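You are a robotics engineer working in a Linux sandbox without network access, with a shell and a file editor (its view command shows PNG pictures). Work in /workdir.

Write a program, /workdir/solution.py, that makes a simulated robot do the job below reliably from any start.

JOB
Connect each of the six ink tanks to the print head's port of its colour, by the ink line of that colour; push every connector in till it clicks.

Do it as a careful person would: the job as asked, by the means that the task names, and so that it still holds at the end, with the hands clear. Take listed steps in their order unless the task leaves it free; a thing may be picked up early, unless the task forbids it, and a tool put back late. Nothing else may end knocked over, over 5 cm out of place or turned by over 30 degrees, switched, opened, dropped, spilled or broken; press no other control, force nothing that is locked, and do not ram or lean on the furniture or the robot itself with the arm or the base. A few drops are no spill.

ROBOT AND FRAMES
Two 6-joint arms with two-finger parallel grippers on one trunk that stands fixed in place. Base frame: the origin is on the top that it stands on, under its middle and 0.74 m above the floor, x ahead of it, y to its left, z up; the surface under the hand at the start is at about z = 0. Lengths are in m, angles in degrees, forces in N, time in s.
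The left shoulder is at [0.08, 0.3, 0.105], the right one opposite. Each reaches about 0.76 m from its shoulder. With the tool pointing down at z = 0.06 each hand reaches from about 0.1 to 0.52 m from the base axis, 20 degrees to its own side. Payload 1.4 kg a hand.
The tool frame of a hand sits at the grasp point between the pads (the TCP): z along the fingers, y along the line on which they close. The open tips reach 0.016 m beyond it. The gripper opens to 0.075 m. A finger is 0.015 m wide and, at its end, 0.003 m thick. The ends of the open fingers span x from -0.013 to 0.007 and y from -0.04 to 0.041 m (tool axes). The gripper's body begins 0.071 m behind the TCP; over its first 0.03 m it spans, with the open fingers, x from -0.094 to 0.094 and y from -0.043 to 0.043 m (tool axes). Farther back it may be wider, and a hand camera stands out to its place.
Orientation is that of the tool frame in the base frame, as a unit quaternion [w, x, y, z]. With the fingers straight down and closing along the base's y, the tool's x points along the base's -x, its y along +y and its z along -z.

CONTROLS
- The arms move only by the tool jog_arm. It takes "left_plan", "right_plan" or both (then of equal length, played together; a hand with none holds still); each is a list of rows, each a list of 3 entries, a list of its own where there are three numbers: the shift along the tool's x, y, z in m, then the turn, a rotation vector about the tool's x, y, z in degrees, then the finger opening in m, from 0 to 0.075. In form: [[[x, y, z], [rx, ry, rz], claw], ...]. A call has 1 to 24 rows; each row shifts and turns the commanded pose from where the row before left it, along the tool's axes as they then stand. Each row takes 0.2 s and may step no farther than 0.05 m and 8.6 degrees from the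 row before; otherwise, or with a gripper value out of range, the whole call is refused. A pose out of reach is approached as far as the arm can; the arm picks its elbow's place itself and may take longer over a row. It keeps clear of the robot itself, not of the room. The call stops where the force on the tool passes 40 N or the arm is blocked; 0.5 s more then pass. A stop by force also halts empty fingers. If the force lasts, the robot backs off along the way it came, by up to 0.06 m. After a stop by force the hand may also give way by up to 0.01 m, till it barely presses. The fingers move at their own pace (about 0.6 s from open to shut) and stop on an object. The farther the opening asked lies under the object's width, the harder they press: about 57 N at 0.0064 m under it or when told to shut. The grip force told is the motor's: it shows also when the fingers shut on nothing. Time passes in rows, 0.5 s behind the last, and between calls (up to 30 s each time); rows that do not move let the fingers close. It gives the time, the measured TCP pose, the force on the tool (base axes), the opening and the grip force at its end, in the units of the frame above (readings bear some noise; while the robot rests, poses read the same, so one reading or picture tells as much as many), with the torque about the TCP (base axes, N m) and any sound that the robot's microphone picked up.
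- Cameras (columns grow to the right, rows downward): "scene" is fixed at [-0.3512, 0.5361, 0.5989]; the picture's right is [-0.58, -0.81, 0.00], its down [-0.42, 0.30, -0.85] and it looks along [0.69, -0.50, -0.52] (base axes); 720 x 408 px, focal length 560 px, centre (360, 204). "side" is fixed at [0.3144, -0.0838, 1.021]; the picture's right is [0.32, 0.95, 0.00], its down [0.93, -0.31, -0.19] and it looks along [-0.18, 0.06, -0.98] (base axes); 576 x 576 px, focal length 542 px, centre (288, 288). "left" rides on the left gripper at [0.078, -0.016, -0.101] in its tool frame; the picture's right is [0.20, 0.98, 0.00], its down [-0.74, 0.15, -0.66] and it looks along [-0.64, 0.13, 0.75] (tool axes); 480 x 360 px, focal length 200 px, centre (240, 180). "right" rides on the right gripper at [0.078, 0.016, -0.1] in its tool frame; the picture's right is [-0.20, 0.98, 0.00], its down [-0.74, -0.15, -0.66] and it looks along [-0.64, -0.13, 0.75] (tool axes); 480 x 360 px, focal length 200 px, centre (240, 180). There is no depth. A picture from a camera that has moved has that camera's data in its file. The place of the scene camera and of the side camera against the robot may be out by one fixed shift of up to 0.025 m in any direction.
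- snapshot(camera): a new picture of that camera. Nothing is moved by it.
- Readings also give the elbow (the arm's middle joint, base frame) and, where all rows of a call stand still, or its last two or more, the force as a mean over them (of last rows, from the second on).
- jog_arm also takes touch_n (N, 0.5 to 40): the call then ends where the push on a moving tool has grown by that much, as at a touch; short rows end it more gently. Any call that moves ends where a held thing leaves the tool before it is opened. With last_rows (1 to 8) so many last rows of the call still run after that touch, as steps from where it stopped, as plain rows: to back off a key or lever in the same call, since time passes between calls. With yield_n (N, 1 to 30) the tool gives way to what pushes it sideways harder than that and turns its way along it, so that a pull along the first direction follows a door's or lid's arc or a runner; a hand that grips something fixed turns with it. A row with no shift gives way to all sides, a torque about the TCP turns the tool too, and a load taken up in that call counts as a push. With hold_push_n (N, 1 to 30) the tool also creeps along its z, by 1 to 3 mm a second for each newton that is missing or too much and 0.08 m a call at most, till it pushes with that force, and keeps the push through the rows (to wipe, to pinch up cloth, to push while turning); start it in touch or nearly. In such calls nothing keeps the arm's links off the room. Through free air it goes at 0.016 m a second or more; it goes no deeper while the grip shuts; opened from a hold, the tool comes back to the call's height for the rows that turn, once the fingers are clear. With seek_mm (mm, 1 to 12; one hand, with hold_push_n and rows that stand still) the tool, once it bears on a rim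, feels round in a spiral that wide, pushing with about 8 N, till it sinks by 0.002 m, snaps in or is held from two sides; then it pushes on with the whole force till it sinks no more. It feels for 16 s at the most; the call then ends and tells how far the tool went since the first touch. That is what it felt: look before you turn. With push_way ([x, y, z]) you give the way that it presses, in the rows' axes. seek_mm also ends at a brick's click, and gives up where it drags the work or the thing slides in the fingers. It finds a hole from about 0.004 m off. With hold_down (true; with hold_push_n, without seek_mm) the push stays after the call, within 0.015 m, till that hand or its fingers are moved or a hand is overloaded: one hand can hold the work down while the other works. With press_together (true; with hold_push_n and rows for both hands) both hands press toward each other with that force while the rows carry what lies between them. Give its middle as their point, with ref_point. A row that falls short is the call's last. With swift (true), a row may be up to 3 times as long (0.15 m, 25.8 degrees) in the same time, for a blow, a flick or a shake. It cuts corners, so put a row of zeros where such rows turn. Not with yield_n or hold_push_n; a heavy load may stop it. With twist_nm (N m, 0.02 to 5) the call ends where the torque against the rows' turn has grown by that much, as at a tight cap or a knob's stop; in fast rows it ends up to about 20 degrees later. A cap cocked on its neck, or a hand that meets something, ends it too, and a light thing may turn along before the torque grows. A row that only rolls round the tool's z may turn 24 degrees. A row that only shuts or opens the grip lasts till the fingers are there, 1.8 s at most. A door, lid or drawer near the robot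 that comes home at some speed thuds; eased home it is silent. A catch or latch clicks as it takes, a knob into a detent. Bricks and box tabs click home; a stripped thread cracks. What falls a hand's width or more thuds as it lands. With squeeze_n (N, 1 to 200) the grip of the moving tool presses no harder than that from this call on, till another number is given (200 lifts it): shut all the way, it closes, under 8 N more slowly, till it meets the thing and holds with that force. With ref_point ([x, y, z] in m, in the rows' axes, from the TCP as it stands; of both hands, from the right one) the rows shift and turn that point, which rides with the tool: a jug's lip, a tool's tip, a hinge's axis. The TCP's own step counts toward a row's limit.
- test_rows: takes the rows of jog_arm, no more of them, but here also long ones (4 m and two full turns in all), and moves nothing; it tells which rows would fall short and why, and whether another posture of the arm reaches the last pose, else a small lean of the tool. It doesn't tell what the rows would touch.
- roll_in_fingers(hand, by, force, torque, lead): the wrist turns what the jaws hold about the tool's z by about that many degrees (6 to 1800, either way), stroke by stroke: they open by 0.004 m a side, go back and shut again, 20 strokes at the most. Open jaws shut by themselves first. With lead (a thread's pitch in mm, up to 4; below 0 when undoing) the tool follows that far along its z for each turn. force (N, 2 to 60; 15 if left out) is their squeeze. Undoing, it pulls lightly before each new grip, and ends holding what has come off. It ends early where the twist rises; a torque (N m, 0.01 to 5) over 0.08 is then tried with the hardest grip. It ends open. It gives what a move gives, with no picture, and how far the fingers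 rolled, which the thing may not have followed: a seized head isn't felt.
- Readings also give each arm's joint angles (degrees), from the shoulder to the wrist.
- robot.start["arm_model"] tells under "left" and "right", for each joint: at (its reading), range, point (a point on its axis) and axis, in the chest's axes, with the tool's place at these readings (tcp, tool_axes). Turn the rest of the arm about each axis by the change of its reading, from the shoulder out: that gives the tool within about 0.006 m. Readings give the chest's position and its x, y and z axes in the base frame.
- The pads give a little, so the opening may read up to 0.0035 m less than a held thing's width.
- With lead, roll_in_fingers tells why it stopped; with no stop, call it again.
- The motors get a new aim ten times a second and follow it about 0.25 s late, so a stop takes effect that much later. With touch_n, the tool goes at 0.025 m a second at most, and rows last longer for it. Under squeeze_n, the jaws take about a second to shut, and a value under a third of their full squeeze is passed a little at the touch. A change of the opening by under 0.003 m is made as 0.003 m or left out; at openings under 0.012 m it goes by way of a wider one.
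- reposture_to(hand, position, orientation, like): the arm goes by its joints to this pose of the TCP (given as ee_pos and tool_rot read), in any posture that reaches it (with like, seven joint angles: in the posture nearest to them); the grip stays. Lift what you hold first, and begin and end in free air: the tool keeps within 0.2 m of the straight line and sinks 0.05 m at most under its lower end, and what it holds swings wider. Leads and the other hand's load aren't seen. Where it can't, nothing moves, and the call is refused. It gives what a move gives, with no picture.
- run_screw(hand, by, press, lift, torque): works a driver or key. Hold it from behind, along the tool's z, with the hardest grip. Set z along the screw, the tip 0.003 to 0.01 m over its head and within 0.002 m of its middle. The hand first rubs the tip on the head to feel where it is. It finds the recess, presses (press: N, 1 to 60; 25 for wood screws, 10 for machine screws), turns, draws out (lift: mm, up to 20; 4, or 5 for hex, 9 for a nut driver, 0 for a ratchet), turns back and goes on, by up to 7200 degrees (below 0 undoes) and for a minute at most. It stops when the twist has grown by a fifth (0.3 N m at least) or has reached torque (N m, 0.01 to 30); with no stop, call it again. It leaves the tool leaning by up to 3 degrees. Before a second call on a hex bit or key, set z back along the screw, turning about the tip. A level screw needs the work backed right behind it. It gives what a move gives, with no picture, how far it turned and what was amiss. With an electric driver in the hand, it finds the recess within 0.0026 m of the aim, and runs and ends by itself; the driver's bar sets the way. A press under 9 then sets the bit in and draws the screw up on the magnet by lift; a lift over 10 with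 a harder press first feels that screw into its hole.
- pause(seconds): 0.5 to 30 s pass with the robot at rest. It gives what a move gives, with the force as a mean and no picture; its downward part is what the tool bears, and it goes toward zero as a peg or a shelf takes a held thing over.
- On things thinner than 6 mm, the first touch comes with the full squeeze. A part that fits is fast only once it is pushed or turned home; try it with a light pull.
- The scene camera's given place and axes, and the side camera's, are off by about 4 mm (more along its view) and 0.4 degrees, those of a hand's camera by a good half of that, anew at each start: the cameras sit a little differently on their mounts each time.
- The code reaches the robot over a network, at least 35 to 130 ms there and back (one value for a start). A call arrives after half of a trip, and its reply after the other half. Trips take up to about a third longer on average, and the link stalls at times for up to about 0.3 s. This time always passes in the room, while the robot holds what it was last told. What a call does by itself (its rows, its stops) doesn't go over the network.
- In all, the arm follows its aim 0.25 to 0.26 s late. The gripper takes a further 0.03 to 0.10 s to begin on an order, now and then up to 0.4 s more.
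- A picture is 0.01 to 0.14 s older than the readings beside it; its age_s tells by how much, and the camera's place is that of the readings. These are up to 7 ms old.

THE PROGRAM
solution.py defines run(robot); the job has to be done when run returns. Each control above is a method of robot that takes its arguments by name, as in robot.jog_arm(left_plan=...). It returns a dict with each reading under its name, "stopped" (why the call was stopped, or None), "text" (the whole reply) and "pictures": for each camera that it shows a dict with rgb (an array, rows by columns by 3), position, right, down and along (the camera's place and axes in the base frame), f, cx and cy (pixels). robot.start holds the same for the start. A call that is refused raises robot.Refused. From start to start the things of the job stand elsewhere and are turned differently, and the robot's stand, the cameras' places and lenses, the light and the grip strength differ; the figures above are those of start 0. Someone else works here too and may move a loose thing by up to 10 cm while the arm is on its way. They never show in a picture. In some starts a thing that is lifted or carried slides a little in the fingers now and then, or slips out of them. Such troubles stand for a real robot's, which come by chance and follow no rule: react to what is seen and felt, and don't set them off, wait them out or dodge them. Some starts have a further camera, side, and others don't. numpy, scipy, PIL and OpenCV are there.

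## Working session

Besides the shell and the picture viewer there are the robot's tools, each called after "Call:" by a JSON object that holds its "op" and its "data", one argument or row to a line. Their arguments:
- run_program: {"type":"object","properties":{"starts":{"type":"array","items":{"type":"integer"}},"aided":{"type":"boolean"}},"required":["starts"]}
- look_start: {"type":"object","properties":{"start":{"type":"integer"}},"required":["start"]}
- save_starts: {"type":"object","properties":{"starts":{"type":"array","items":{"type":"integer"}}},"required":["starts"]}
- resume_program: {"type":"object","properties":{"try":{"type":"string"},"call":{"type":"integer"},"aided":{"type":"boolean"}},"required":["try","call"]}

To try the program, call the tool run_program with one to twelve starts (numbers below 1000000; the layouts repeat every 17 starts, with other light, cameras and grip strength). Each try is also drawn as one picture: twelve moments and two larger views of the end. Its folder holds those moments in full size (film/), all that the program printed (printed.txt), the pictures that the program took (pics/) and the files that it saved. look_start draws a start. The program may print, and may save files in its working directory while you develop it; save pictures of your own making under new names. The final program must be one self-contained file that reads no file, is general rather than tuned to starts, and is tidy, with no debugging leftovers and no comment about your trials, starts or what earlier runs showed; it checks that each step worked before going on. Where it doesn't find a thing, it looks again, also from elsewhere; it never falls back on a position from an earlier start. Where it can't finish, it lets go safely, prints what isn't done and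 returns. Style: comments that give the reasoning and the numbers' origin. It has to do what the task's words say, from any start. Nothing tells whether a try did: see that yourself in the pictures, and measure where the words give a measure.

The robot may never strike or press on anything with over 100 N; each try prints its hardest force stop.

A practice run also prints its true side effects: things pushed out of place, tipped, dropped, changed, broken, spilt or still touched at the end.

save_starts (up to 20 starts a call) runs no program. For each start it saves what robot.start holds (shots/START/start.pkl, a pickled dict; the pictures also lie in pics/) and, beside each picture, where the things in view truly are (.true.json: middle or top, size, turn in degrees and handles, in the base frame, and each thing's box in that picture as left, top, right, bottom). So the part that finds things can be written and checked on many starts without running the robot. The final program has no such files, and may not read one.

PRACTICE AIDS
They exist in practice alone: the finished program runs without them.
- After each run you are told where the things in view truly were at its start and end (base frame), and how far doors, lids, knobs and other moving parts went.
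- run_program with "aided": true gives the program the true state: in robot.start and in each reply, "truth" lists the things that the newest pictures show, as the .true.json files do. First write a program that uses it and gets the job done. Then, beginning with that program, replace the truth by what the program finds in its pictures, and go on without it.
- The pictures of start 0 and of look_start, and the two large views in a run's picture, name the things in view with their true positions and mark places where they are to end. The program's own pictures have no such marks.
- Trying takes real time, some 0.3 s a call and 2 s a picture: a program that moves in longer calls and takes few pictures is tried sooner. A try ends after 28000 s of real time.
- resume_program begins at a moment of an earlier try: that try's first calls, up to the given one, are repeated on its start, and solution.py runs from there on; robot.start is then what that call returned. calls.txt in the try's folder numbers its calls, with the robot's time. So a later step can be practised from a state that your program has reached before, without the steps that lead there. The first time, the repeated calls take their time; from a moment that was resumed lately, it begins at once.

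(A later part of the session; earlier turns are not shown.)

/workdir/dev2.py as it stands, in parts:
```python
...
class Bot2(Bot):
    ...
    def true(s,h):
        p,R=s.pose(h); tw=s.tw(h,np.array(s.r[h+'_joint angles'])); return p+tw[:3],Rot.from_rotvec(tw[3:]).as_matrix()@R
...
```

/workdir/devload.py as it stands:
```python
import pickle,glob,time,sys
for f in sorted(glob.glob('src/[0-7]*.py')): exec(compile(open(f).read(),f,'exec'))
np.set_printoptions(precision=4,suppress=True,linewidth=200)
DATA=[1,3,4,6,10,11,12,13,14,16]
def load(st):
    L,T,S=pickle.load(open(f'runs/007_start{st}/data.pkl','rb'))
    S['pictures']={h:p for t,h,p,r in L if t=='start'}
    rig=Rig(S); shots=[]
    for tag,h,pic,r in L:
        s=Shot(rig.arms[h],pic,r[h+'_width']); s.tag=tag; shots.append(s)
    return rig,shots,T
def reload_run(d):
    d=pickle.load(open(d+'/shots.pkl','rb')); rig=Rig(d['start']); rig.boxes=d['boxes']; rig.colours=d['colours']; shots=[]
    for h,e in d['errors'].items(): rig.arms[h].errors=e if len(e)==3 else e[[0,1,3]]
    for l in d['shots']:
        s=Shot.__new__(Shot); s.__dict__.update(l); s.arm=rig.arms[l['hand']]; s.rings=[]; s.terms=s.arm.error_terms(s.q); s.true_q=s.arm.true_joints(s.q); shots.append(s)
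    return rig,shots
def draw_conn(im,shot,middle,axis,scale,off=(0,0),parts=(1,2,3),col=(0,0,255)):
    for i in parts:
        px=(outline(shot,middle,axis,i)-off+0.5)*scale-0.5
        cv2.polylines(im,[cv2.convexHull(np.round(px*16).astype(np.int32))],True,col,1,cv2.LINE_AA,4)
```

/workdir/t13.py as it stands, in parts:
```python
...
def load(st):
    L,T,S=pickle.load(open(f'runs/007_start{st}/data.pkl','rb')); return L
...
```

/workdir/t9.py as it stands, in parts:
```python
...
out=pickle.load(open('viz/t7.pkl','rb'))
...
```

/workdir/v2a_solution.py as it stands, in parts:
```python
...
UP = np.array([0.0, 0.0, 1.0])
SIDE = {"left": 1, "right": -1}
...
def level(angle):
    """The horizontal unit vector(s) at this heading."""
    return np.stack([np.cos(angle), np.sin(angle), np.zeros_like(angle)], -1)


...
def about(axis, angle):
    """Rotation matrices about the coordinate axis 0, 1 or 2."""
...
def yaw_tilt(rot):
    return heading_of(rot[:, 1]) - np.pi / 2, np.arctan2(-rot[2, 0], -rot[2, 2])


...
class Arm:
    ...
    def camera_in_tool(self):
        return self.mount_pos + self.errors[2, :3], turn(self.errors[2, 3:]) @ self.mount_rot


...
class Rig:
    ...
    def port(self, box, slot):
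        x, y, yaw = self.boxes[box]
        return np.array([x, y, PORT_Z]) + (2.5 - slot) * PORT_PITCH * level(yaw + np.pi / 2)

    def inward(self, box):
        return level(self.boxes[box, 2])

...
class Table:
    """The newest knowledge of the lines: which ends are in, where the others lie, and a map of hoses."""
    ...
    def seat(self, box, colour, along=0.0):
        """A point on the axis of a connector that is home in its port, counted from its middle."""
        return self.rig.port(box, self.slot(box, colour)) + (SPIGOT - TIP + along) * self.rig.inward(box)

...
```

View /workdir/viz/a.png

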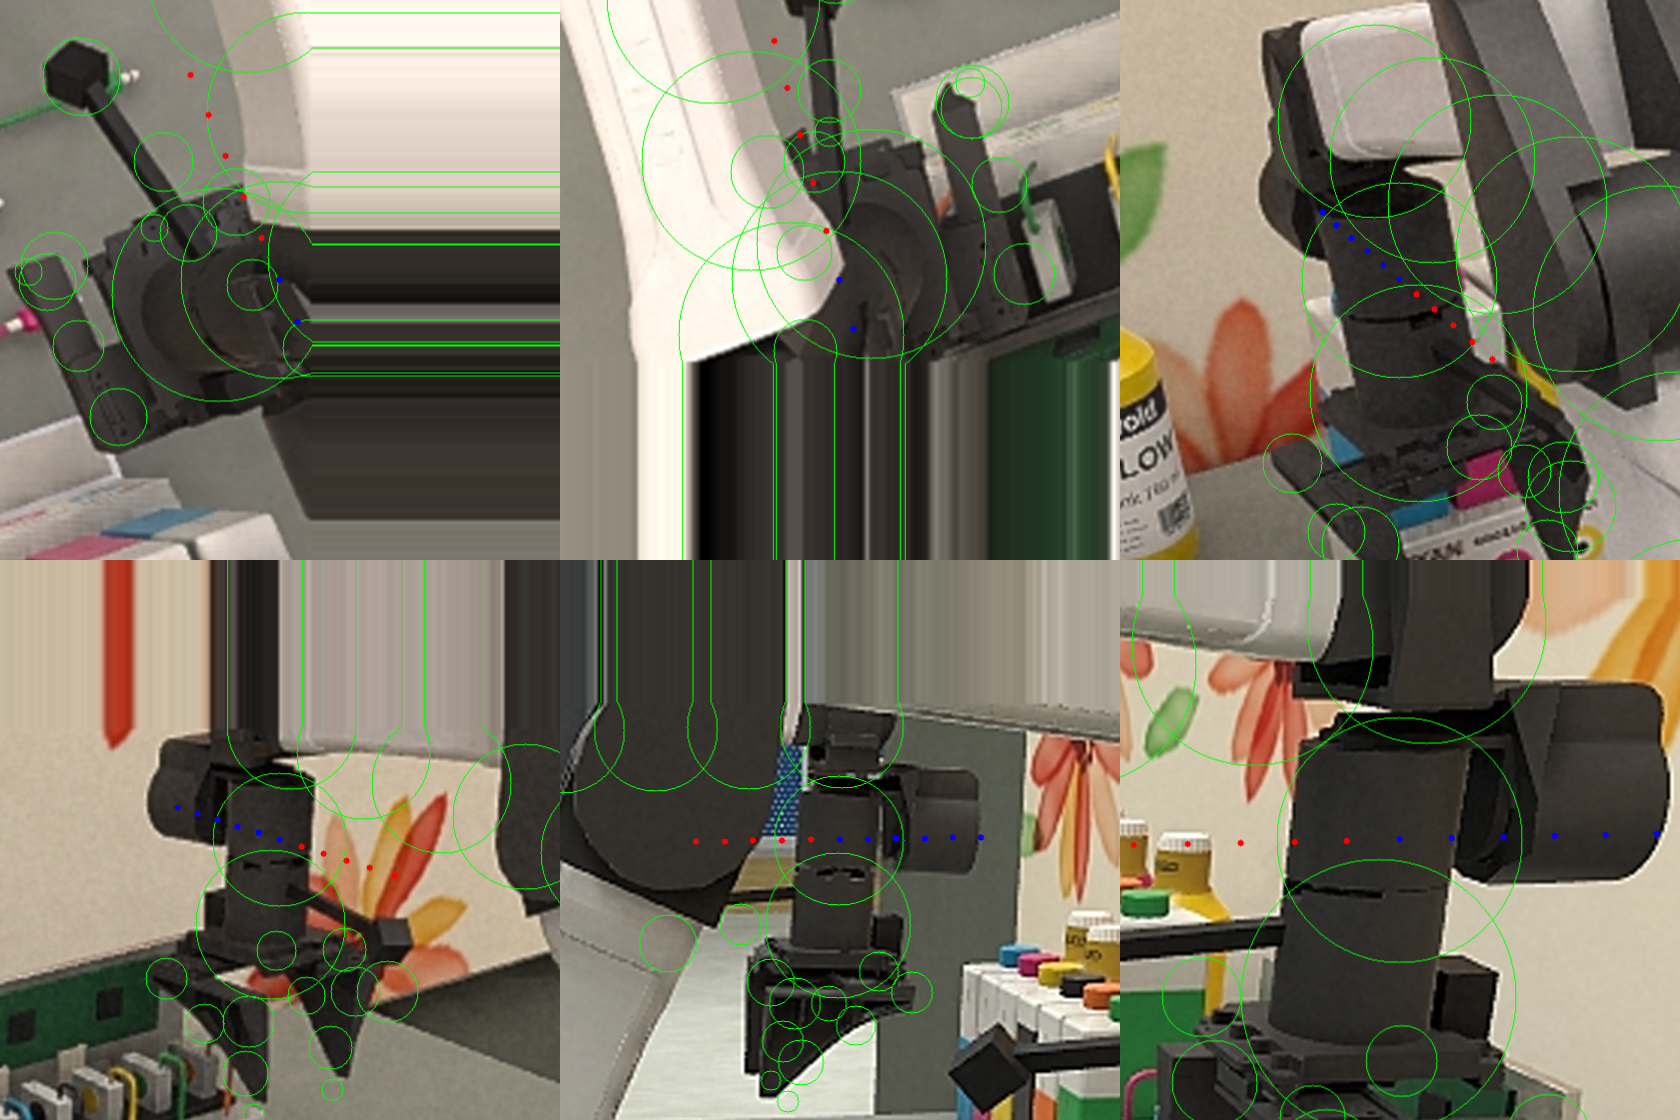

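```bash
cd /workdir
cat > t16.py <<'E'
exec(open('devload.py').read())
def frame(rig,shots):
    A=[];B=[]
    tb=Table(rig)
    for s in shots[-12:]:
        for t in s.truth or []:
            m=np.array(t['middle']); c=t['name'].split()[0]
            if m[2]>0.038 and m[0]>0.42:
                p=min((tb.seat(b,c) for b in (0,1)),key=lambda p:abs(p[1]-m[1])); A.append(m[:2]);B.append(p[:2])
    A=np.array(A);B=np.array(B); a=A-A.mean(0); b=B-B.mean(0)
    th=np.arctan2((a[:,0]*b[:,1]-a[:,1]*b[:,0]).sum(),(a*b).sum()); R=about(2,th)[:2,:2]
    return lambda m: np.r_[R@(np.array(m)[:2]-A.mean(0))+B.mean(0),m[2]]
if __name__=='__main__':
  for r in sys.argv[1:]:
    rig,shots=reload_run('runs/'+r); T=frame(rig,shots); out=[]
    for i,s in enumerate(shots):
        if s.tag=='hover':
            c,m,h=s.used; ts=[T(t['middle']) for t in s.truth if t['name'].startswith(c)]
            if not ts: continue
            t=min(ts,key=lambda t:np.linalg.norm(t-m))
            if np.linalg.norm(t-m)>0.05: continue
            F=np.array([level(h),level(h+np.pi/2)]); y,tl=np.degrees(yaw_tilt(s.tool_rot))
            out.append('%s%d t%d: %5.1f %4.1f |%5.1f %4.1f'%(s.hand[0],i,tl,*(F@(m-t)*1e3),*(F@(s.prior[0]-t)*1e3)))
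    print(r); print('\n'.join('   '.join(out[k:k+4]) for k in range(0,len(out),4)))
E
python3 t16.py 011_start1 011_start4 011_start12 011_start13 011_start3 011_start6
cat > pushstat.py <<'E'
import sys,re
for r in sys.argv[1:]:
    L=open(r+'/dev.txt').read().split('\n'); out=[]; cur=''
    for l in L:
        if l.startswith(' choose'): cur=''
        if l.startswith('   lined'): cur+='L'
        m=re.match(r'   press \[.*?\] (\S+) -> \[\s*(\S+)',l)
        if m and 'snap' in l: cur+='%d@%.0f'%(float(m[1]),float(m[2]))
        if m and m[1]=='30.0' and 'snap' not in l: cur+='X@%.0f'%float(m[2])
        if l.startswith(' PLUGGED'): out.append(cur)
    print(r[5:],' '.join(out))
E
python3 pushstat.py runs/011*
```

```text
011_start1 L12@15 L15@14 L12@15 L21@12 L12@16 L18@16 L18@10 L15@14 L18@20 L21@13 L15@21 L15@16
011_start12 L12@13 LX@16L18@17 L18@16 L15@18 L12@17 L15@15 L9@14 L15@16 L18@19 L15@17 L12@19
011_start13 L21@14 L15@13 L12@16 L12@14 L15@13 L15@14 LL18@14 L12@12 L15@15 L21@18 L18@14 L18@15
011_start3 L21@14 L15@17 L12@17 L21@16 L15@16 L18@14 L21@16 L12@13 L12@18 L12@14 L9@15 L21@18
011_start4 LX@11L24@13 L18@14 L21@10 L15@12 L18@12 L21@14 L12@12 L15@15 L21@16 L18@18 L24@15 L15@16
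011_start6 L12@15 L15@13 L12@10 L21@14 L9@18 L18@18 L12@13 L18@14 L21@12 L24@16 L21@15 L12@14Traceback (most recent call last):
  File "/workdir/t16.py", line 15, in <module>
    rig,shots=reload_run('runs/'+r); T=frame(rig,shots); out=[]
                                       ~~~~~^^^^^^^^^^^
  File "/workdir/t16.py", line 7, in frame
    m=np.array(t['middle']); c=t['name'].split()[0]
               ~^^^^^^^^^^
KeyError: 'middle'
```

```bash
cd /workdir && python3 -c "
import pickle
d=pickle.load(open('runs/011_start1/shots.pkl','rb'));print(d['shots'][20]['truth'][:2])"; grep -B12 -A28 "30.0 ->" runs/011_start4/dev.txt | cut -c1-140
```

```text
[{'name': 'yellow connector', 'centre': [0.208, 0.359, 0.008], 'size': [0.015, 0.015, 0.05], 'yaw': 0.0, 'tilt': 90, 'foot_top_z': [0.0, 0.015]}, {'name': 'yellow connector', 'centre': [0.174, -0.146, 0.008], 'size': [0.015, 0.015, 0.05], 'yaw': -5.0, 'tilt': 90, 'foot_top_z': [0.001, 0.016]}]
   held [-1.   1.4 16.5] tilt 44.0 c 0.52 rings 6 bias [-0.4  0.8  0.7] place [-18.4   3.3   1.9] w 0.0141
   lined [-4.  -0.8  0.8]
   press [9.  0.  0.5] 0.0 -> [ 4.1 -0.2 -1.1] yt [-0.  43.2] F [-6.3, 0.4, 3.7] 
   press [ 5.6 -0.1 -0.5] 3.0 -> [ 3.6  0.6 -0.8] yt [ 0.  44.2] F [-2.8, -0.8, -3.3] 
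   press [ 5.1 -0.1 -0.5] 6.0 -> [ 3.8  0.3 -1.4] yt [-0.1 44.5] F [-6.1, 0.4, -1.6] 
   press [ 5.3 -0.1 -0.5] 9.0 -> [ 4.4  0.7 -1.3] yt [-0.  44.7] F [-5.0, 0.8, -4.6] 
   press [ 5.9 -0.1 -0.5] 12.0 -> [ 5.7  0.7 -1.4] yt [-0.  45.1] F [-11.1, -0.9, -8.2] 
   press [ 7.2 -0.1 -0.5] 15.0 -> [ 6.8  0.6 -1.8] yt [-0.  45.3] F [-18.7, -3.7, -9.9] 
   press [ 8.3 -0.1 -0.5] 18.0 -> [ 7.6  0.2 -2.4] yt [-0.  45.3] F [-18.4, 2.2, 0.6] 
   press [ 9.1 -0.1 -0.5] 21.0 -> [ 7.8  0.6 -2. ] yt [ 0.1 45.3] F [-23.7, -1.6, 3.8] 
   press [ 9.3 -0.1 -0.5] 24.0 -> [ 8.1  0.7 -1.7] yt [-0.  45.2] F [-24.7, -2.1, 6.0] 
   press [ 9.6 -0.1 -0.5] 27.0 -> [ 9.8  0.4 -1.3] yt [-0.2 45.1] F [-30.3, -1.2, 12.3] 
   press [11.3 -0.1 -0.5] 30.0 -> [11.   0.9 -1.1] yt [-0.2 45.2] F [-33.0, -1.2, 16.9] 
   press [11.  -0.1 -0.5] 0.0 -> [11.6  1.8 -0.4] yt [ 0.6 44.3] F [4.2, 1.2, -5.2] 
   press [ 5.6  1.8 -0.4] -0.0 -> [11.   2.3  0.6] yt [ 0.4 45.3] F [18.6, 1.2, -13.5] 
   press [5.  2.3 0.6] -4.0 -> [10.2  2.5  0.8] yt [ 0.  44.8] F [21.8, 0.5, -13.0] 
   press [4.2 2.5 0.8] -8.0 -> [-27.8  -3.5 -22. ] yt [ 1.5 35.8] F [4.0, 1.0, -0.1] 
   press [-16.   0.   0.] 0.0 -> [-18.3   0.3  -1.4] yt [ 0.6 43.6] F [4.3, 1.2, 0.8] 
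   held [-1.   1.6 16.4] tilt 44.6 c 0.51 rings 7 bias [-0.   0.6  0.6] place [-16.5  -0.2   0.3] w 0.0141
   lined [-7.7  0.2  0.6]
   press [9.  0.  0.5] 0.0 -> [ 5.8  0.3 -1. ] yt [ 0.1 44.1] F [-9.6, -2.1, 4.4] 
   press [ 7.3  0.1 -0.5] 3.0 -> [ 5.4  0.4 -0.8] yt [ 0.2 44.6] F [-3.5, -0.1, 0.0] 
   press [ 6.9  0.1 -0.5] 6.0 -> [ 5.9  0.5 -1. ] yt [ 0.2 44.9] F [-8.5, -1.2, -3.2] 
   press [ 7.4  0.1 -0.5] 9.0 -> [ 6.7  0.6 -1.3] yt [ 0.1 45.2] F [-12.0, -1.9, -4.5] 
   press [ 8.2  0.1 -0.5] 12.0 -> [ 8.   0.5 -1.8] yt [ 0.2 45.3] F [-17.3, -1.4, -3.6] 
   press [ 9.5  0.1 -0.5] 15.0 -> [ 7.9  0.7 -2.1] yt [ 0.2 45.5] F [-17.6, -1.1, -0.5] 
   press [ 9.4  0.1 -0.5] 18.0 -> [ 8.7  0.7 -2. ] yt [ 0.2 45.5] F [-22.1, -1.3, -4.1] 
   press [10.2  0.1 -0.5] 21.0 -> [10.4  0.9 -1.8] yt [ 0.1 45.8] F [-24.4, -2.9, -0.2] 
   press [11.9  0.1 -0.5] 24.0 -> [12.7  0.7 -1.1] yt [-0.  45.9] F [-30.3, -2.5, 6.5] snap
   press [12.7  0.1 -0.5] 0.0 -> [13.7  1.  -0.1] yt [ 0.6 45.2] F [3.7, 0.2, -8.5] 
 PLUGGED black 1 t 138.1
 choose black cost 1.3 [0.3451 0.2197] 83 box 0 right [ 0. 43.] None tangle 0.0 dist 0.3 t 149.4 # 21
   sight True [0.3443 0.2204] 84 [0.88 0.69] moved 1.1
   down [ 0.8 -0.1  7.5] stopped in row 4 (right hand): the force on the tool changed by as muc
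 choose magenta cost 2.3 [0.3868 0.2234] 90 box 0 left [-16.  43.] None tangle 0.0 dist 0.7 t 185.6 # 24
   sight True [0.3874 0.225 ] 90 [0.91 0.65] moved 1.7
   down [-0.2  0.3 -1. ] 
   grip 0.0144
   held [-1.  -0.7 13.8] tilt 43.8 c 0.47 rings 6 bias [-1.   0.2 -0.1] place [-39.5  -0.8  30.3] w 0.0141
   held [-2.2 -1.  12.1] tilt 43.8 c 0.48 rings 6 bias [-0.3 -0.1  0.4] place [-18.2  -0.4   2.1] w 0.0141
   lined [-5.8  0.  -0.2]
```

```bash
cd /workdir && sed -i "s/t\['middle'\]/t['centre']/g" t16.py && python3 t16.py 011_start1 011_start4 011_start12 011_start13 011_start3 011_start6
```

```text
011_start1
l16 t0:  -3.6 -2.2 | -3.0 -2.5   r19 t43:  -1.0 -2.5 | -1.9 -3.8   l23 t42:   2.2 -3.6 | -2.0 -5.0   l27 t42:   0.7  1.9 | -2.2  2.8
l31 t42:   2.8 -3.5 | -1.6 -6.3   r34 t42:   1.7  3.5 |  2.3  3.4   r38 t42:   3.1  4.0 |  4.6  2.5   r51 t43:   2.7 -1.5 | -1.6 -4.9
r54 t0:  -5.0 -0.1 |-14.7 -0.1   l55 t42:   0.6 -2.9 | 10.6 -1.8   r59 t0:   1.7  3.8 | -1.9  2.5   r61 t0:   1.4  4.2 | -2.0  3.3
r63 t0:   1.4  3.9 | -2.3  2.8   r65 t0:   0.9  4.7 | -2.6  2.7   r67 t42:   7.2  1.4 | -2.1  3.2   l70 t-14:  -5.1  1.6 | -3.4  2.5
r72 t42:   2.0 -1.4 | -0.4 -3.0
011_start4
r16 t42:  -0.7  3.6 | -2.8  1.0   r21 t43:  -2.1 -1.5 | -2.7 -2.4   r31 t42:   1.7  4.4 |  0.5  3.8   r35 t42:   2.2  3.9 |  1.8  3.0
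r39 t42:   3.3  3.4 |  5.8  3.6   l43 t43:   0.7 -3.2 |  0.9 -3.4   l46 t0:  -1.3 -2.6 | -3.2 -6.2   l49 t42:   0.9 -3.1 | -2.7 -4.0
r53 t42:  -0.2  2.0 |  0.0 -1.8   r56 t42:   2.4  0.1 |  6.1  0.2   r59 t0:   0.3  3.6 |  3.0  7.6   r61 t42:   8.7 -0.1 |  2.5  2.3
r64 t43:   1.3  1.7 |  1.9 -6.2
011_start12
r24 t43:  -0.9  0.5 |  0.3  2.6   r28 t43:  -0.6  1.1 | -1.3  1.8   r32 t43:   0.3  2.5 |  2.3  2.3   r36 t42:  -0.7 -6.6 | -3.2 -3.9
r46 t43:  -1.5  1.2 |  1.2  5.0   r49 t42:  -1.3  0.4 | -1.3  1.9   r53 t42:   6.1 -5.5 | -2.2 -5.0   r56 t42:   4.5 -5.7 |  4.0 -0.2
r88 t43:   2.6 -4.1 | -2.8 -4.3
011_start13
r20 t0:  -3.3  3.6 | -2.9  3.4   r23 t42:  -1.3  4.5 | -5.1  4.3   l28 t0:  -1.8 -3.2 | -2.1 -3.8   l30 t42:   3.2 -1.5 | -1.2 -3.7
l33 t42:   0.3 -2.4 |  1.0 -1.4   r38 t0:  -2.3  3.5 |  2.8  1.6   r40 t42:   1.6  3.7 | -1.1  4.1   r43 t42:   0.3  3.2 |  2.2  2.8
r53 t42:   1.0  2.7 | -1.5  4.7   l57 t0:  -6.4 -2.2 | -6.0 -2.4   l59 t42:   4.3 -2.3 | -0.5 -4.9   l62 t0:  -0.7 -2.5 |  1.8 -3.0
l64 t42:   4.3 -2.3 | -0.8 -5.3   l67 t42:   0.1 -0.8 |  0.6 -1.2   r71 t42:   3.5  1.9 | -0.1  3.5
011_start3
r20 t42:   7.6 -4.6 | -1.0 -3.1   r24 t42:   2.4 -1.6 | -0.4  5.3   r29 t42:  -4.1 -1.5 | -1.8  4.0   l34 t0:  -3.4 -3.3 | -2.4 -2.8
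r36 t43:   4.1 -4.6 | -1.9 -3.1   l40 t0:  -2.8 -3.3 | -3.6 -2.4   l43 t42:  -1.7 -0.2 | -2.1 -3.1   r50 t42:   3.2  3.5 | 16.9 -1.6
r51 t0:  -1.4  1.0 |  8.5  3.0   l53 t42:   0.8 -0.9 |  4.2  1.5   r56 t0:  -0.3  0.5 |  0.1  8.0   r58 t42:   2.1 -1.1 | -0.8  4.9
r61 t0: -10.2  6.6 | -3.5  4.3   l63 t43:   1.3  4.1 | -0.3  7.7   l66 t0:  -4.5 -5.6 |  9.5 -2.4   l69 t42:  -0.9 -0.1 | -3.2 -4.1
r73 t0: -11.0  6.7 | -6.4  9.4   r75 t0: -11.1  5.2 | -7.9  8.5   r77 t0: -10.4  6.6 | -3.3  7.9   r79 t0: -10.3  5.9 | -4.4  9.5
r81 t0: -10.1  6.2 | -4.2 10.2   r83 t43:   4.7 -0.3 |  3.6  4.9
011_start6
r16 t43:   3.2  6.1 | -3.6  2.0   r20 t42:   1.3  4.1 | -2.2  2.7   r31 t42:   3.0  5.6 | -1.1  3.5   r35 t42:  -0.2 -0.9 | -0.6 -4.1
r38 t42:   2.2  0.9 |  2.9  1.5   r42 t42:   4.2  2.7 |  1.1  5.0   l48 t0:   5.8 -3.5 |  7.3 -5.6   l51 t0:  -3.2 -2.4 | -3.0 -3.6
l53 t42:   4.2 -3.4 | -0.0 -3.1   r56 t0:   0.4  2.7 |  1.4  7.8   r59 t0:   1.3  2.6 | -0.6  4.9   r62 t42:   6.6  2.4 | -0.1  4.8
r66 t43:  -2.0 -1.2 | -1.7 -3.9   l69 t0:   0.7 -2.9 |  4.6 -6.8   l71 t0:   3.7 -4.3 | -1.8 -2.7   r73 t43:   0.1 -0.2 | -2.4 -3.0
```

```bash
cd /workdir && cat > lg.py <<'E'
import sys,re
# one line per move
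for r in sys.argv[1:]:
    out=[]; 
    for l in open(r+'/dev.txt').read().split('\n'):
        l=re.sub(r'array|np\.float64','',l); l=re.sub(r'(0\.\d\d\d)\d',r'\1',l) if not l.startswith('   grip') else l; l=re.sub(r'\s+',' ',l).replace('[ ','[').replace(' ]',']').strip()
        if l.startswith(('choose','pull','NOT','boxes','Trace','check')): out.append(l.replace('choose ','').replace(' None',''))
        elif l.startswith(('press','held','lined')): 
            if l.startswith('lined'): out[-1]+=' L'
            if 'snap' in l: out[-1]+='!'+l.split('] ')[1].split('.')[0]
        elif l.startswith('sight'): out[-1]+=' |s'+l[6]+l.split('moved')[1]
        elif l.startswith('down'): out[-1]+=' d'+l.split(']')[0].split(' ')[-1]+('S' if 'stopped' in l else '')
        elif l.startswith('grip'): out[-1]+=' g%.1f'%(float(l.split()[1])*1e3)
        elif l.startswith('PLUGGED'): out[-1]+=' OK'
        elif l and out: out[-1]+=' <'+l[:70]+'>'
    print('==',r); print('\n'.join(out))
E
python3 lg.py runs/011_start3 runs/011_start6 | cut -c1-230
```

```text
== runs/011_start3
boxes [0.425 0.176 0.029 0.434 -0.153 0.027] 12 loose
magenta cost 3.5 [0.351 0.283] 90 box 0 left [-8. 43.] tangle 0.0 dist 2.7 t 67.2 # 16 |sT 1.8 d-1.2 g13.8 L!21 OK
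green cost 4.7 [0.197 0.227] 91 box 0 right [0. 43.] tangle 0.0 dist 3.7 t 130.0 # 20 |sT 8.7 d-1. g13.9 L!15 OK
green cost 5.5 [0.210 -0.314] -83 box 1 right [8. 43.] tangle 0.0 dist 4.7 t 170.4 # 24 |sT 7.5 d1.1 g13.8 L!12 OK
magenta cost 5.7 [0.358 -0.180] -68 box 1 right [180. 0.] (([0.36 , -0.150]), -60) tangle 1.0 dist 2.2 t 205.5 # 27 |sT 6.4 d-0.1 <STOP stopped in row 1 (right hand): the force on the tool passed its l> g11.7
black cost 5.7 [0.358 -0.337] -88 box 1 right [0. 43.] tangle 0.0 dist 5.7 t 229.2 # 29 |sT 6.0 d0.7 g13.7 L!21 OK
black cost 4.9 [0.327 0.189] 103 box 0 left [180. 0.] (([0.36 , 0.189]), 90) tangle 1.0 dist 0.3 t 281.8 # 34 |sT 1.1 d0. g14.3 <STOP stopped in row 2 (left hand): the arm was blocked; the commanded > d26.2S
orange cost 3.7 [0.278 0.273] 91 box 0 right [0. 43.] tangle 0.0 dist 2.5 t 312.3 # 36 |sT 6.2 d-2.3 g13.8 L!15 OK
cyan cost 5.5 [0.261 0.152] 96 box 0 left [180. 0.] (([0.28 , 0.332]), 90) tangle 0.5 dist 1.4 t 359.9 # 40 |sT 1.2 d0.9 g13.9 d1.
cyan cost 0.9 [0.280 0.333] 90 box 0 left [0. 43.] tangle 0.0 dist 0.9 t 406.9 # 43 |sT 3.0 d0.1 g13.9 L!18 OK
magenta cost 4.2 [0.358 -0.175] -66 box 1 right [0. 43.] tangle 1.0 dist 0.2 t 464.8 # 47 |sT 3.9 d-1.1 g14.7 L!21 OK
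orange cost 4.9 [0.271 -0.226] -87 box 1 right [24. 43.] tangle 0.0 dist 2.5 t 501.2 # 50 |sT 14.6 <not possible>
cyan cost 5.0 [0.291 -0.154] -76 box 1 right [0. 0.] (([0.24 , -0.124]), -75) tangle 1.0 dist 0.4 t 507.7 # 51 |sT 10.1 d1.3 g13.7 d3.8S
black cost 3.3 [0.362 0.191] 39 box 0 left [0. 43.] tangle 0.8 dist 0.2 t 530.8 # 53 |sT 4.2 d0.9 g13.9 L!12 OK
orange cost 3.6 [0.245 -0.185] -83 box 1 right [0. 0.] (([0.28 , -0.275]), -75) tangle 0.0 dist 0.6 t 568.6 # 56 |sT 7.5 d0.4 g14.7 d1.7
orange cost 0.5 [0.283 -0.273] -76 box 1 right [0. 43.] tangle 0.0 dist 0.5 t 602.0 # 58 |sT 6.6 d0.8 g13.8 L!12 OK
cyan cost 4.9 [0.232 -0.109] -74 box 1 right [180. 0.] (([0.2 , -0.109]), -75) tangle 1.0 dist 0.6 t 637.3 # 61 |sT 7.1 d-0.3 g13.9 <go failed right [0.200 -0.112 0.081] [-255. 0.] True None> d1.2
cyan cost 1.6 [0.232 -0.080] -73 box 1 left [0. 43.] tangle 0.0 dist 0.6 t 662.4 # 63 |sT 3.9 d-0.8 g13.7 L!12 OK
yellow cost 4.3 [0.163 0.233] 88 box 0 left [180. 0.] (([0.2 , 0.353]), 90) tangle 0.0 dist 1.3 t 703.2 # 66 |sT 14.3 d0.5 g13.9 d-0.3
yellow cost 1.2 [0.200 0.355] 89 box 0 left [0. 43.] tangle 0.0 dist 1.2 t 748.2 # 69 |sT 4.6 d-0.5 g13.9 L!9 OK
yellow cost 4.9 [0.163 -0.173] -92 box 1 right [180. 0.] (([0.3 , -0.233]), -60) tangle 0.0 dist 0.8 t 793.2 # 73 |sT 5.3 d0.1 g13.9 <go failed right [0.301 -0.235 0.081] [-240. 0.] True None> d-0.
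yellow cost 4.9 [0.168 -0.141] -92 box 1 right [180. 0.] (([0.3 , -0.231]), -60) tangle 0.0 dist 0.8 t 813.1 # 75 |sT 4.6 d-1. g13.9 <go failed right [0.301 -0.234 0.081] [-240. 0.] True None> d-0.3
yellow cost 4.9 [0.168 -0.114] -88 box 1 right [180. 0.] (([0.3 , -0.234]), -60) tangle 0.0 dist 0.8 t 834.9 # 77 |sT 7.2 d-2.3 g13.9 <go failed right [0.301 -0.236 0.081] [-240. 0.] True None> d-0.3
yellow cost 4.7 [0.174 -0.082] -79 box 1 right [180. 0.] (([0.28 , -0.232]), -60) tangle 0.0 dist 0.8 t 857.8 # 79 |sT 6.9 d0.1 g13.9 <go failed right [0.281 -0.234 0.081] [-240. 0.] True None> d0.2
yellow cost 4.8 [0.172 -0.052] -74 box 1 right [180. 0.] (([0.22 , -0.082]), -15) tangle 0.0 dist 0.8 t 880.7 # 81 |sT 7.2 d0.6 g13.9 d-0.2
yellow cost 1.4 [0.230 -0.093] -44 box 1 right [8. 43.] tangle 0.0 dist 0.6 t 912.7 # 83 |sT 5.3 d0.5 g13.8 L!21 OK
== runs/011_start6
boxes [0.443 0.123 0.016 0.449 -0.206 0.018] 12 loose
black cost 3.5 [0.285 -0.364] -95 box 1 right [0. 43.] tangle 0.0 dist 3.5 t 69.2 # 16 |sT 7.9 d0.6 g14.0 L!12 OK
cyan cost 4.7 [0.272 -0.288] -87 box 1 right [8. 43.] tangle 0.0 dist 3.9 t 125.0 # 20 |sT 3.8 d-0.7 g13.8 L!15 OK
magenta cost 4.9 [0.355 0.228] 92 box 0 left [0. 0.] (([0.3 , 0.288]), 75) tangle 1.0 dist 0.8 t 179.4 # 24 |sT 4.5 d-0.7 g14.0 d1.1
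magenta cost 1.9 [0.364 -0.202] -83 box 1 left [0. 43.] tangle 0.0 dist 0.9 t 217.3 # 27 |sT 9.0 d2. g14.6 L!12 OK
yellow cost 4.1 [0.247 -0.413] -90 box 1 right [0. 43.] tangle 0.0 dist 4.1 t 266.8 # 31 |sT 4.6 d-0.8 g13.8 L!21 OK
yellow cost 2.1 [0.213 0.144] 96 box 0 right [0. 43.] tangle 0.0 dist 1.1 t 321.5 # 35 |sT 3.2 d-0.5 g13.8 L!9 OK
green cost 4.1 [0.158 0.237] 98 box 0 right [0. 43.] tangle 0.0 dist 3.1 t 366.2 # 38 |sT 0.9 d-0.7 g13.8 L!18 OK
green cost 0.7 [0.230 -0.318] -68 box 1 right [0. 43.] tangle 0.0 dist 0.7 t 405.3 # 42 |sT 3.9 d0.9 g13.7 L!12 OK
magenta cost 3.1 [0.319 0.350] 93 box 0 left [0. 43.] tangle 0.0 dist 2.4 t 440.4 # 45 |sT 3.5 d-0.6 g14.4 L!18 OK
black cost 6.3 [0.349 0.189] 74 box 0 left [0. 0.] (([0.36 , 0.219]), 75) tangle 1.0 dist 2.3 t 482.1 # 48 |sT 2.6 <STOP stopped in row 1 (left hand): the arm was blocked (forearm on som> d27.3S
cyan cost 6.6 [0.242 0.246] 118 box 0 left [180. 0.] (([0.3 , 0.276]), 60) tangle 0.0 dist 2.6 t 499.2 # 51 |sT 1.3 d1.1 g14.4 d0.
cyan cost 2.4 [0.300 0.274] 69 box 0 left [0. 43.] tangle 0.0 dist 2.4 t 531.6 # 53 |sT 4.3 d-0.1 g13.8 L!21 OK
orange cost 6.8 [0.310 -0.142] -69 box 1 right [0. 0.] (([0.34 , -0.232]), -75) tangle 1.0 dist 2.9 t 567.2 # 56 |sT 5.2 d-0.1 g14.0 d1.2
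orange cost 5.7 [0.341 -0.231] -79 box 1 right [0. 0.] (([0.36 , -0.231]), -75) tangle 1.0 dist 2.1 t 606.5 # 59 |sT 3.0 d-0.4 g14.6 d-0.1
orange cost 1.7 [0.361 -0.229] -73 box 1 right [0. 43.] tangle 0.0 dist 1.7 t 646.5 # 62 |sF 7.2 d0.2 g13.7 L!24 OK
orange cost 5.5 [0.284 0.104] 85 box 0 right [0. 43.] tangle 1.0 dist 0.5 t 700.6 # 66 |sT 2.8 d-0. g14.7 L!21 OK
black cost 6.0 [0.340 0.182] 53 box 0 left [0. 0.] (([0.34 , 0.242]), 60) tangle 1.0 dist 0.3 t 746.5 # 69 |sT 5.6 d-0.1 g14.0 d-0.4
black cost 3.7 [0.338 0.234] 62 box 0 left [0. 0.] (([0.3 , 0.234]), 60) tangle 1.0 dist 0.3 t 777.4 # 71 |sT 5.7 d-1.2 g14.6 d-0.5
black cost 1.4 [0.306 0.233] 81 box 0 right [0. 43.] tangle 0.0 dist 0.4 t 802.2 # 73 |sT 3.7 d-1.2 g13.8 L!12 OK
```

```bash
cd /workdir && python3 - <<'E'
import json,glob
for st in (0,3,12):
    seen={}
    for f in glob.glob(f'shots/{st}/**/*.true.json',recursive=True):
        d=json.load(open(f)); d=d if isinstance(d,list) else d.get('things',d)
        for t in d: seen.setdefault(t['name'],t)
    for n,t in seen.items():
        if 'connector' not in n and 'line' not in n: print(st,n,{k:v for k,v in t.items() if k not in('name','box')})
E
```

```text
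(no output)
```

View /workdir/runs/011_start3/film/10_841s.png

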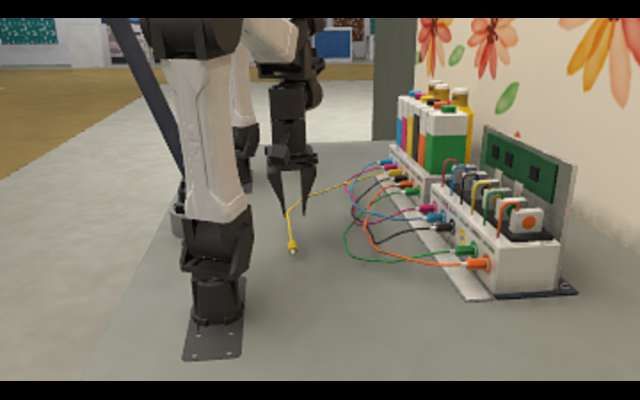

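```bash
cd /workdir && cat > t17.py <<'E'
exec(open('devload.py').read())
ims=[]
for r in ['011_start3','011_start12']:
    rig,shots=reload_run('runs/'+r); S=pickle.load(open('runs/'+r+'/shots.pkl','rb'))['start']
    from PIL import Image
    p=S['pictures']['scene']; R=np.array([p['right'],p['down'],p['along']]); o=np.array(p['position'])
    K=3; im=cv2.resize(np.ascontiguousarray(p['rgb'][...,::-1]).astype(np.uint8),None,fx=K,fy=K,interpolation=cv2.INTER_CUBIC)
    def pr(x): l=R@(x-o); return tuple(((np.array([p['cx'],p['cy']])+p['f']*l[:2]/l[2])*K).astype(int).tolist())
    print(o)
    for b in (0,1):
        for s in range(6): cv2.circle(im,pr(rig.port(b,s)),3,(0,0,255),-1)
        for s in (-0.5,5.5):
            P=rig.port(b,s)*[1,1,0]; w=rig.inward(b)
            for z in np.arange(0,0.221,0.02):
                for d in (0,0.02,0.04,0.06,0.08): cv2.circle(im,pr(P+d*w+z*UP),2,(0,255,0) if round(z*100)%10 else (255,0,0),-1)
    ims.append(cv2.getRectSubPix(im,(850,800),tuple(map(float,pr(rig.port(1,-1)+0.05*UP)))))
cv2.imwrite('viz/a.png',np.hstack(ims))
E
python3 t17.py
```

```text
[ 0.1247 -0.8897  0.3733]
[0.3207 0.4511 0.848 ]
```

View /workdir/viz/a.png

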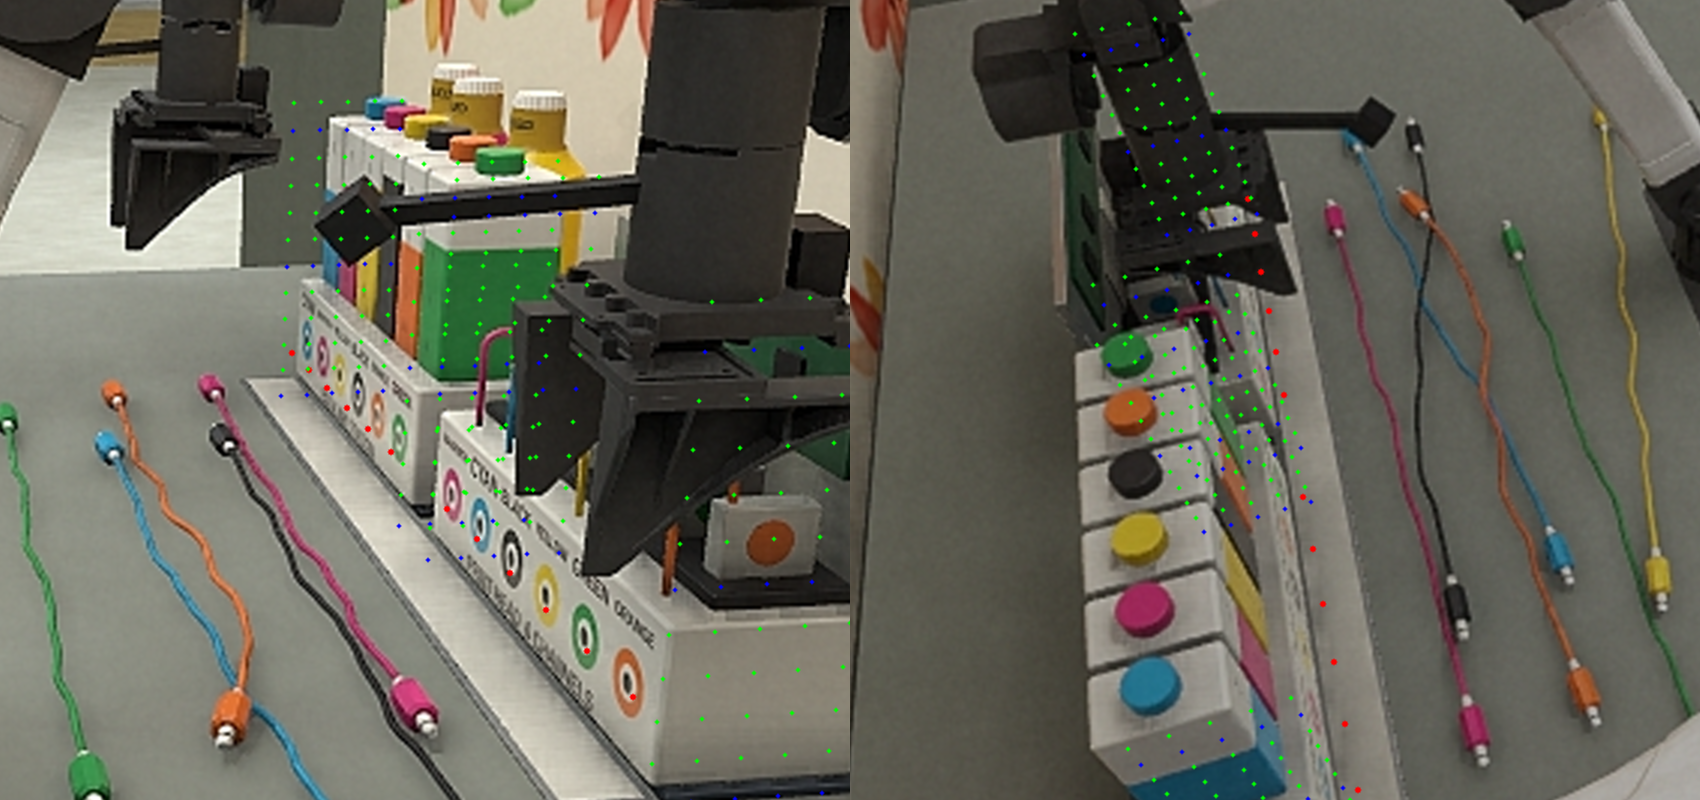

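```bash
cd /workdir && cat > t18.py <<'E'
exec(open('devload.py').read())
ims=[]
for r in ['011_start1','011_start3','011_start4','011_start6','011_start12','011_start13']:
    rig,shots=reload_run('runs/'+r)
    for h in SIDE:
        S=[s for s in shots[:16] if s.arm.hand==h]; s=S[0]; arm=s.arm
        med=np.percentile([x.rgb.max(2) for x in S],80,axis=0).astype(np.uint8)
        def pr(p,fit):
            o,R=arm.camera_in_tool() if fit else (arm.mount_pos,arm.mount_rot); l=(p-o)@R; return s.centre+s.f*l[:2]/l[2]
        c=np.round(pr(np.array([0.007,0,0.016]),0)); K=6
        im=cv2.cvtColor(cv2.resize(cv2.getRectSubPix(med,(45,61),tuple(c+[0,10])),None,fx=K,fy=K,interpolation=cv2.INTER_CUBIC),cv2.COLOR_GRAY2BGR)
        for fit,col in ((0,(0,0,255)),(1,(0,255,0))):
            for p in ([0.007,0,0.016],[0.007,0,-0.01],[-0.005,0,0.016]):
                u=(pr(np.array(p),fit)-c-[0,10]+[22,30]+0.5)*K; cv2.circle(im,tuple(u.astype(int).tolist()),3,col,-1)
        ims.append(im); hs=np.array([x.held[0] for x in shots if x.tag=='held' and x.arm.hand==h])
        print(r,h,(arm.errors[2,:3]*1e3).round(1),np.degrees(arm.errors[2,3:]).round(2),len(hs) and (hs.mean(0)*1e3).round(1),s.opening)
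cv2.imwrite('viz/a.png',np.vstack([np.hstack(ims[:6]),np.hstack(ims[6:])]))
E
python3 t18.py
```

```text
011_start1 left [ 1.3 -2.3 -2.4] [0.02 0.17 0.17] [-0.8 -0.9 15.1] 0.0
011_start1 right [-1.7  0.6 -1.7] [0.09 0.09 0.03] [-0.9  1.5 13.9] 0.0
011_start3 left [-1.5  2.8  0.9] [ 0.15  0.24 -0.06] [-0.6  2.2 14.8] 0.0
011_start3 right [ 0.1 -3.8 -4.5] [0.31 0.01 0.1 ] [-0.1 -2.7 12.1] 0.0
011_start4 left [-0.8 -0.4 -3.3] [-0.17 -0.08  0.04] [-0.5 -0.9 14.3] 0.0
011_start4 right [-1.   2.6 -4.8] [ 0.05  0.18 -0.1 ] [-0.1  1.8 15.5] 0.0
011_start6 left [ 1.1 -2.6 -5. ] [-0.02 -0.12  0.13] [ 0.5 -2.8 13.4] 0.0
011_start6 right [ 0.2  1.  -3.4] [ 0.17 -0.05 -0.1 ] [-0.8  1.6 14.5] 0.0
011_start12 left [ 2.2  4.2 -2.4] [ 0.08  0.04 -0.1 ] 0 0.0
011_start12 right [-5.3 -4.  -1. ] [0.04 0.15 0.11] [ 0.1 -1.3 13.3] 0.0
011_start13 left [ 1.   1.8 -4.8] [-0.06 -0.01 -0.12] [-0.1  0.3 14.6] 0.0
011_start13 right [-1.1 -1.3  0.1] [ 0.26  0.06 -0.  ] [ 1.   0.9 14.2] 0.0
```

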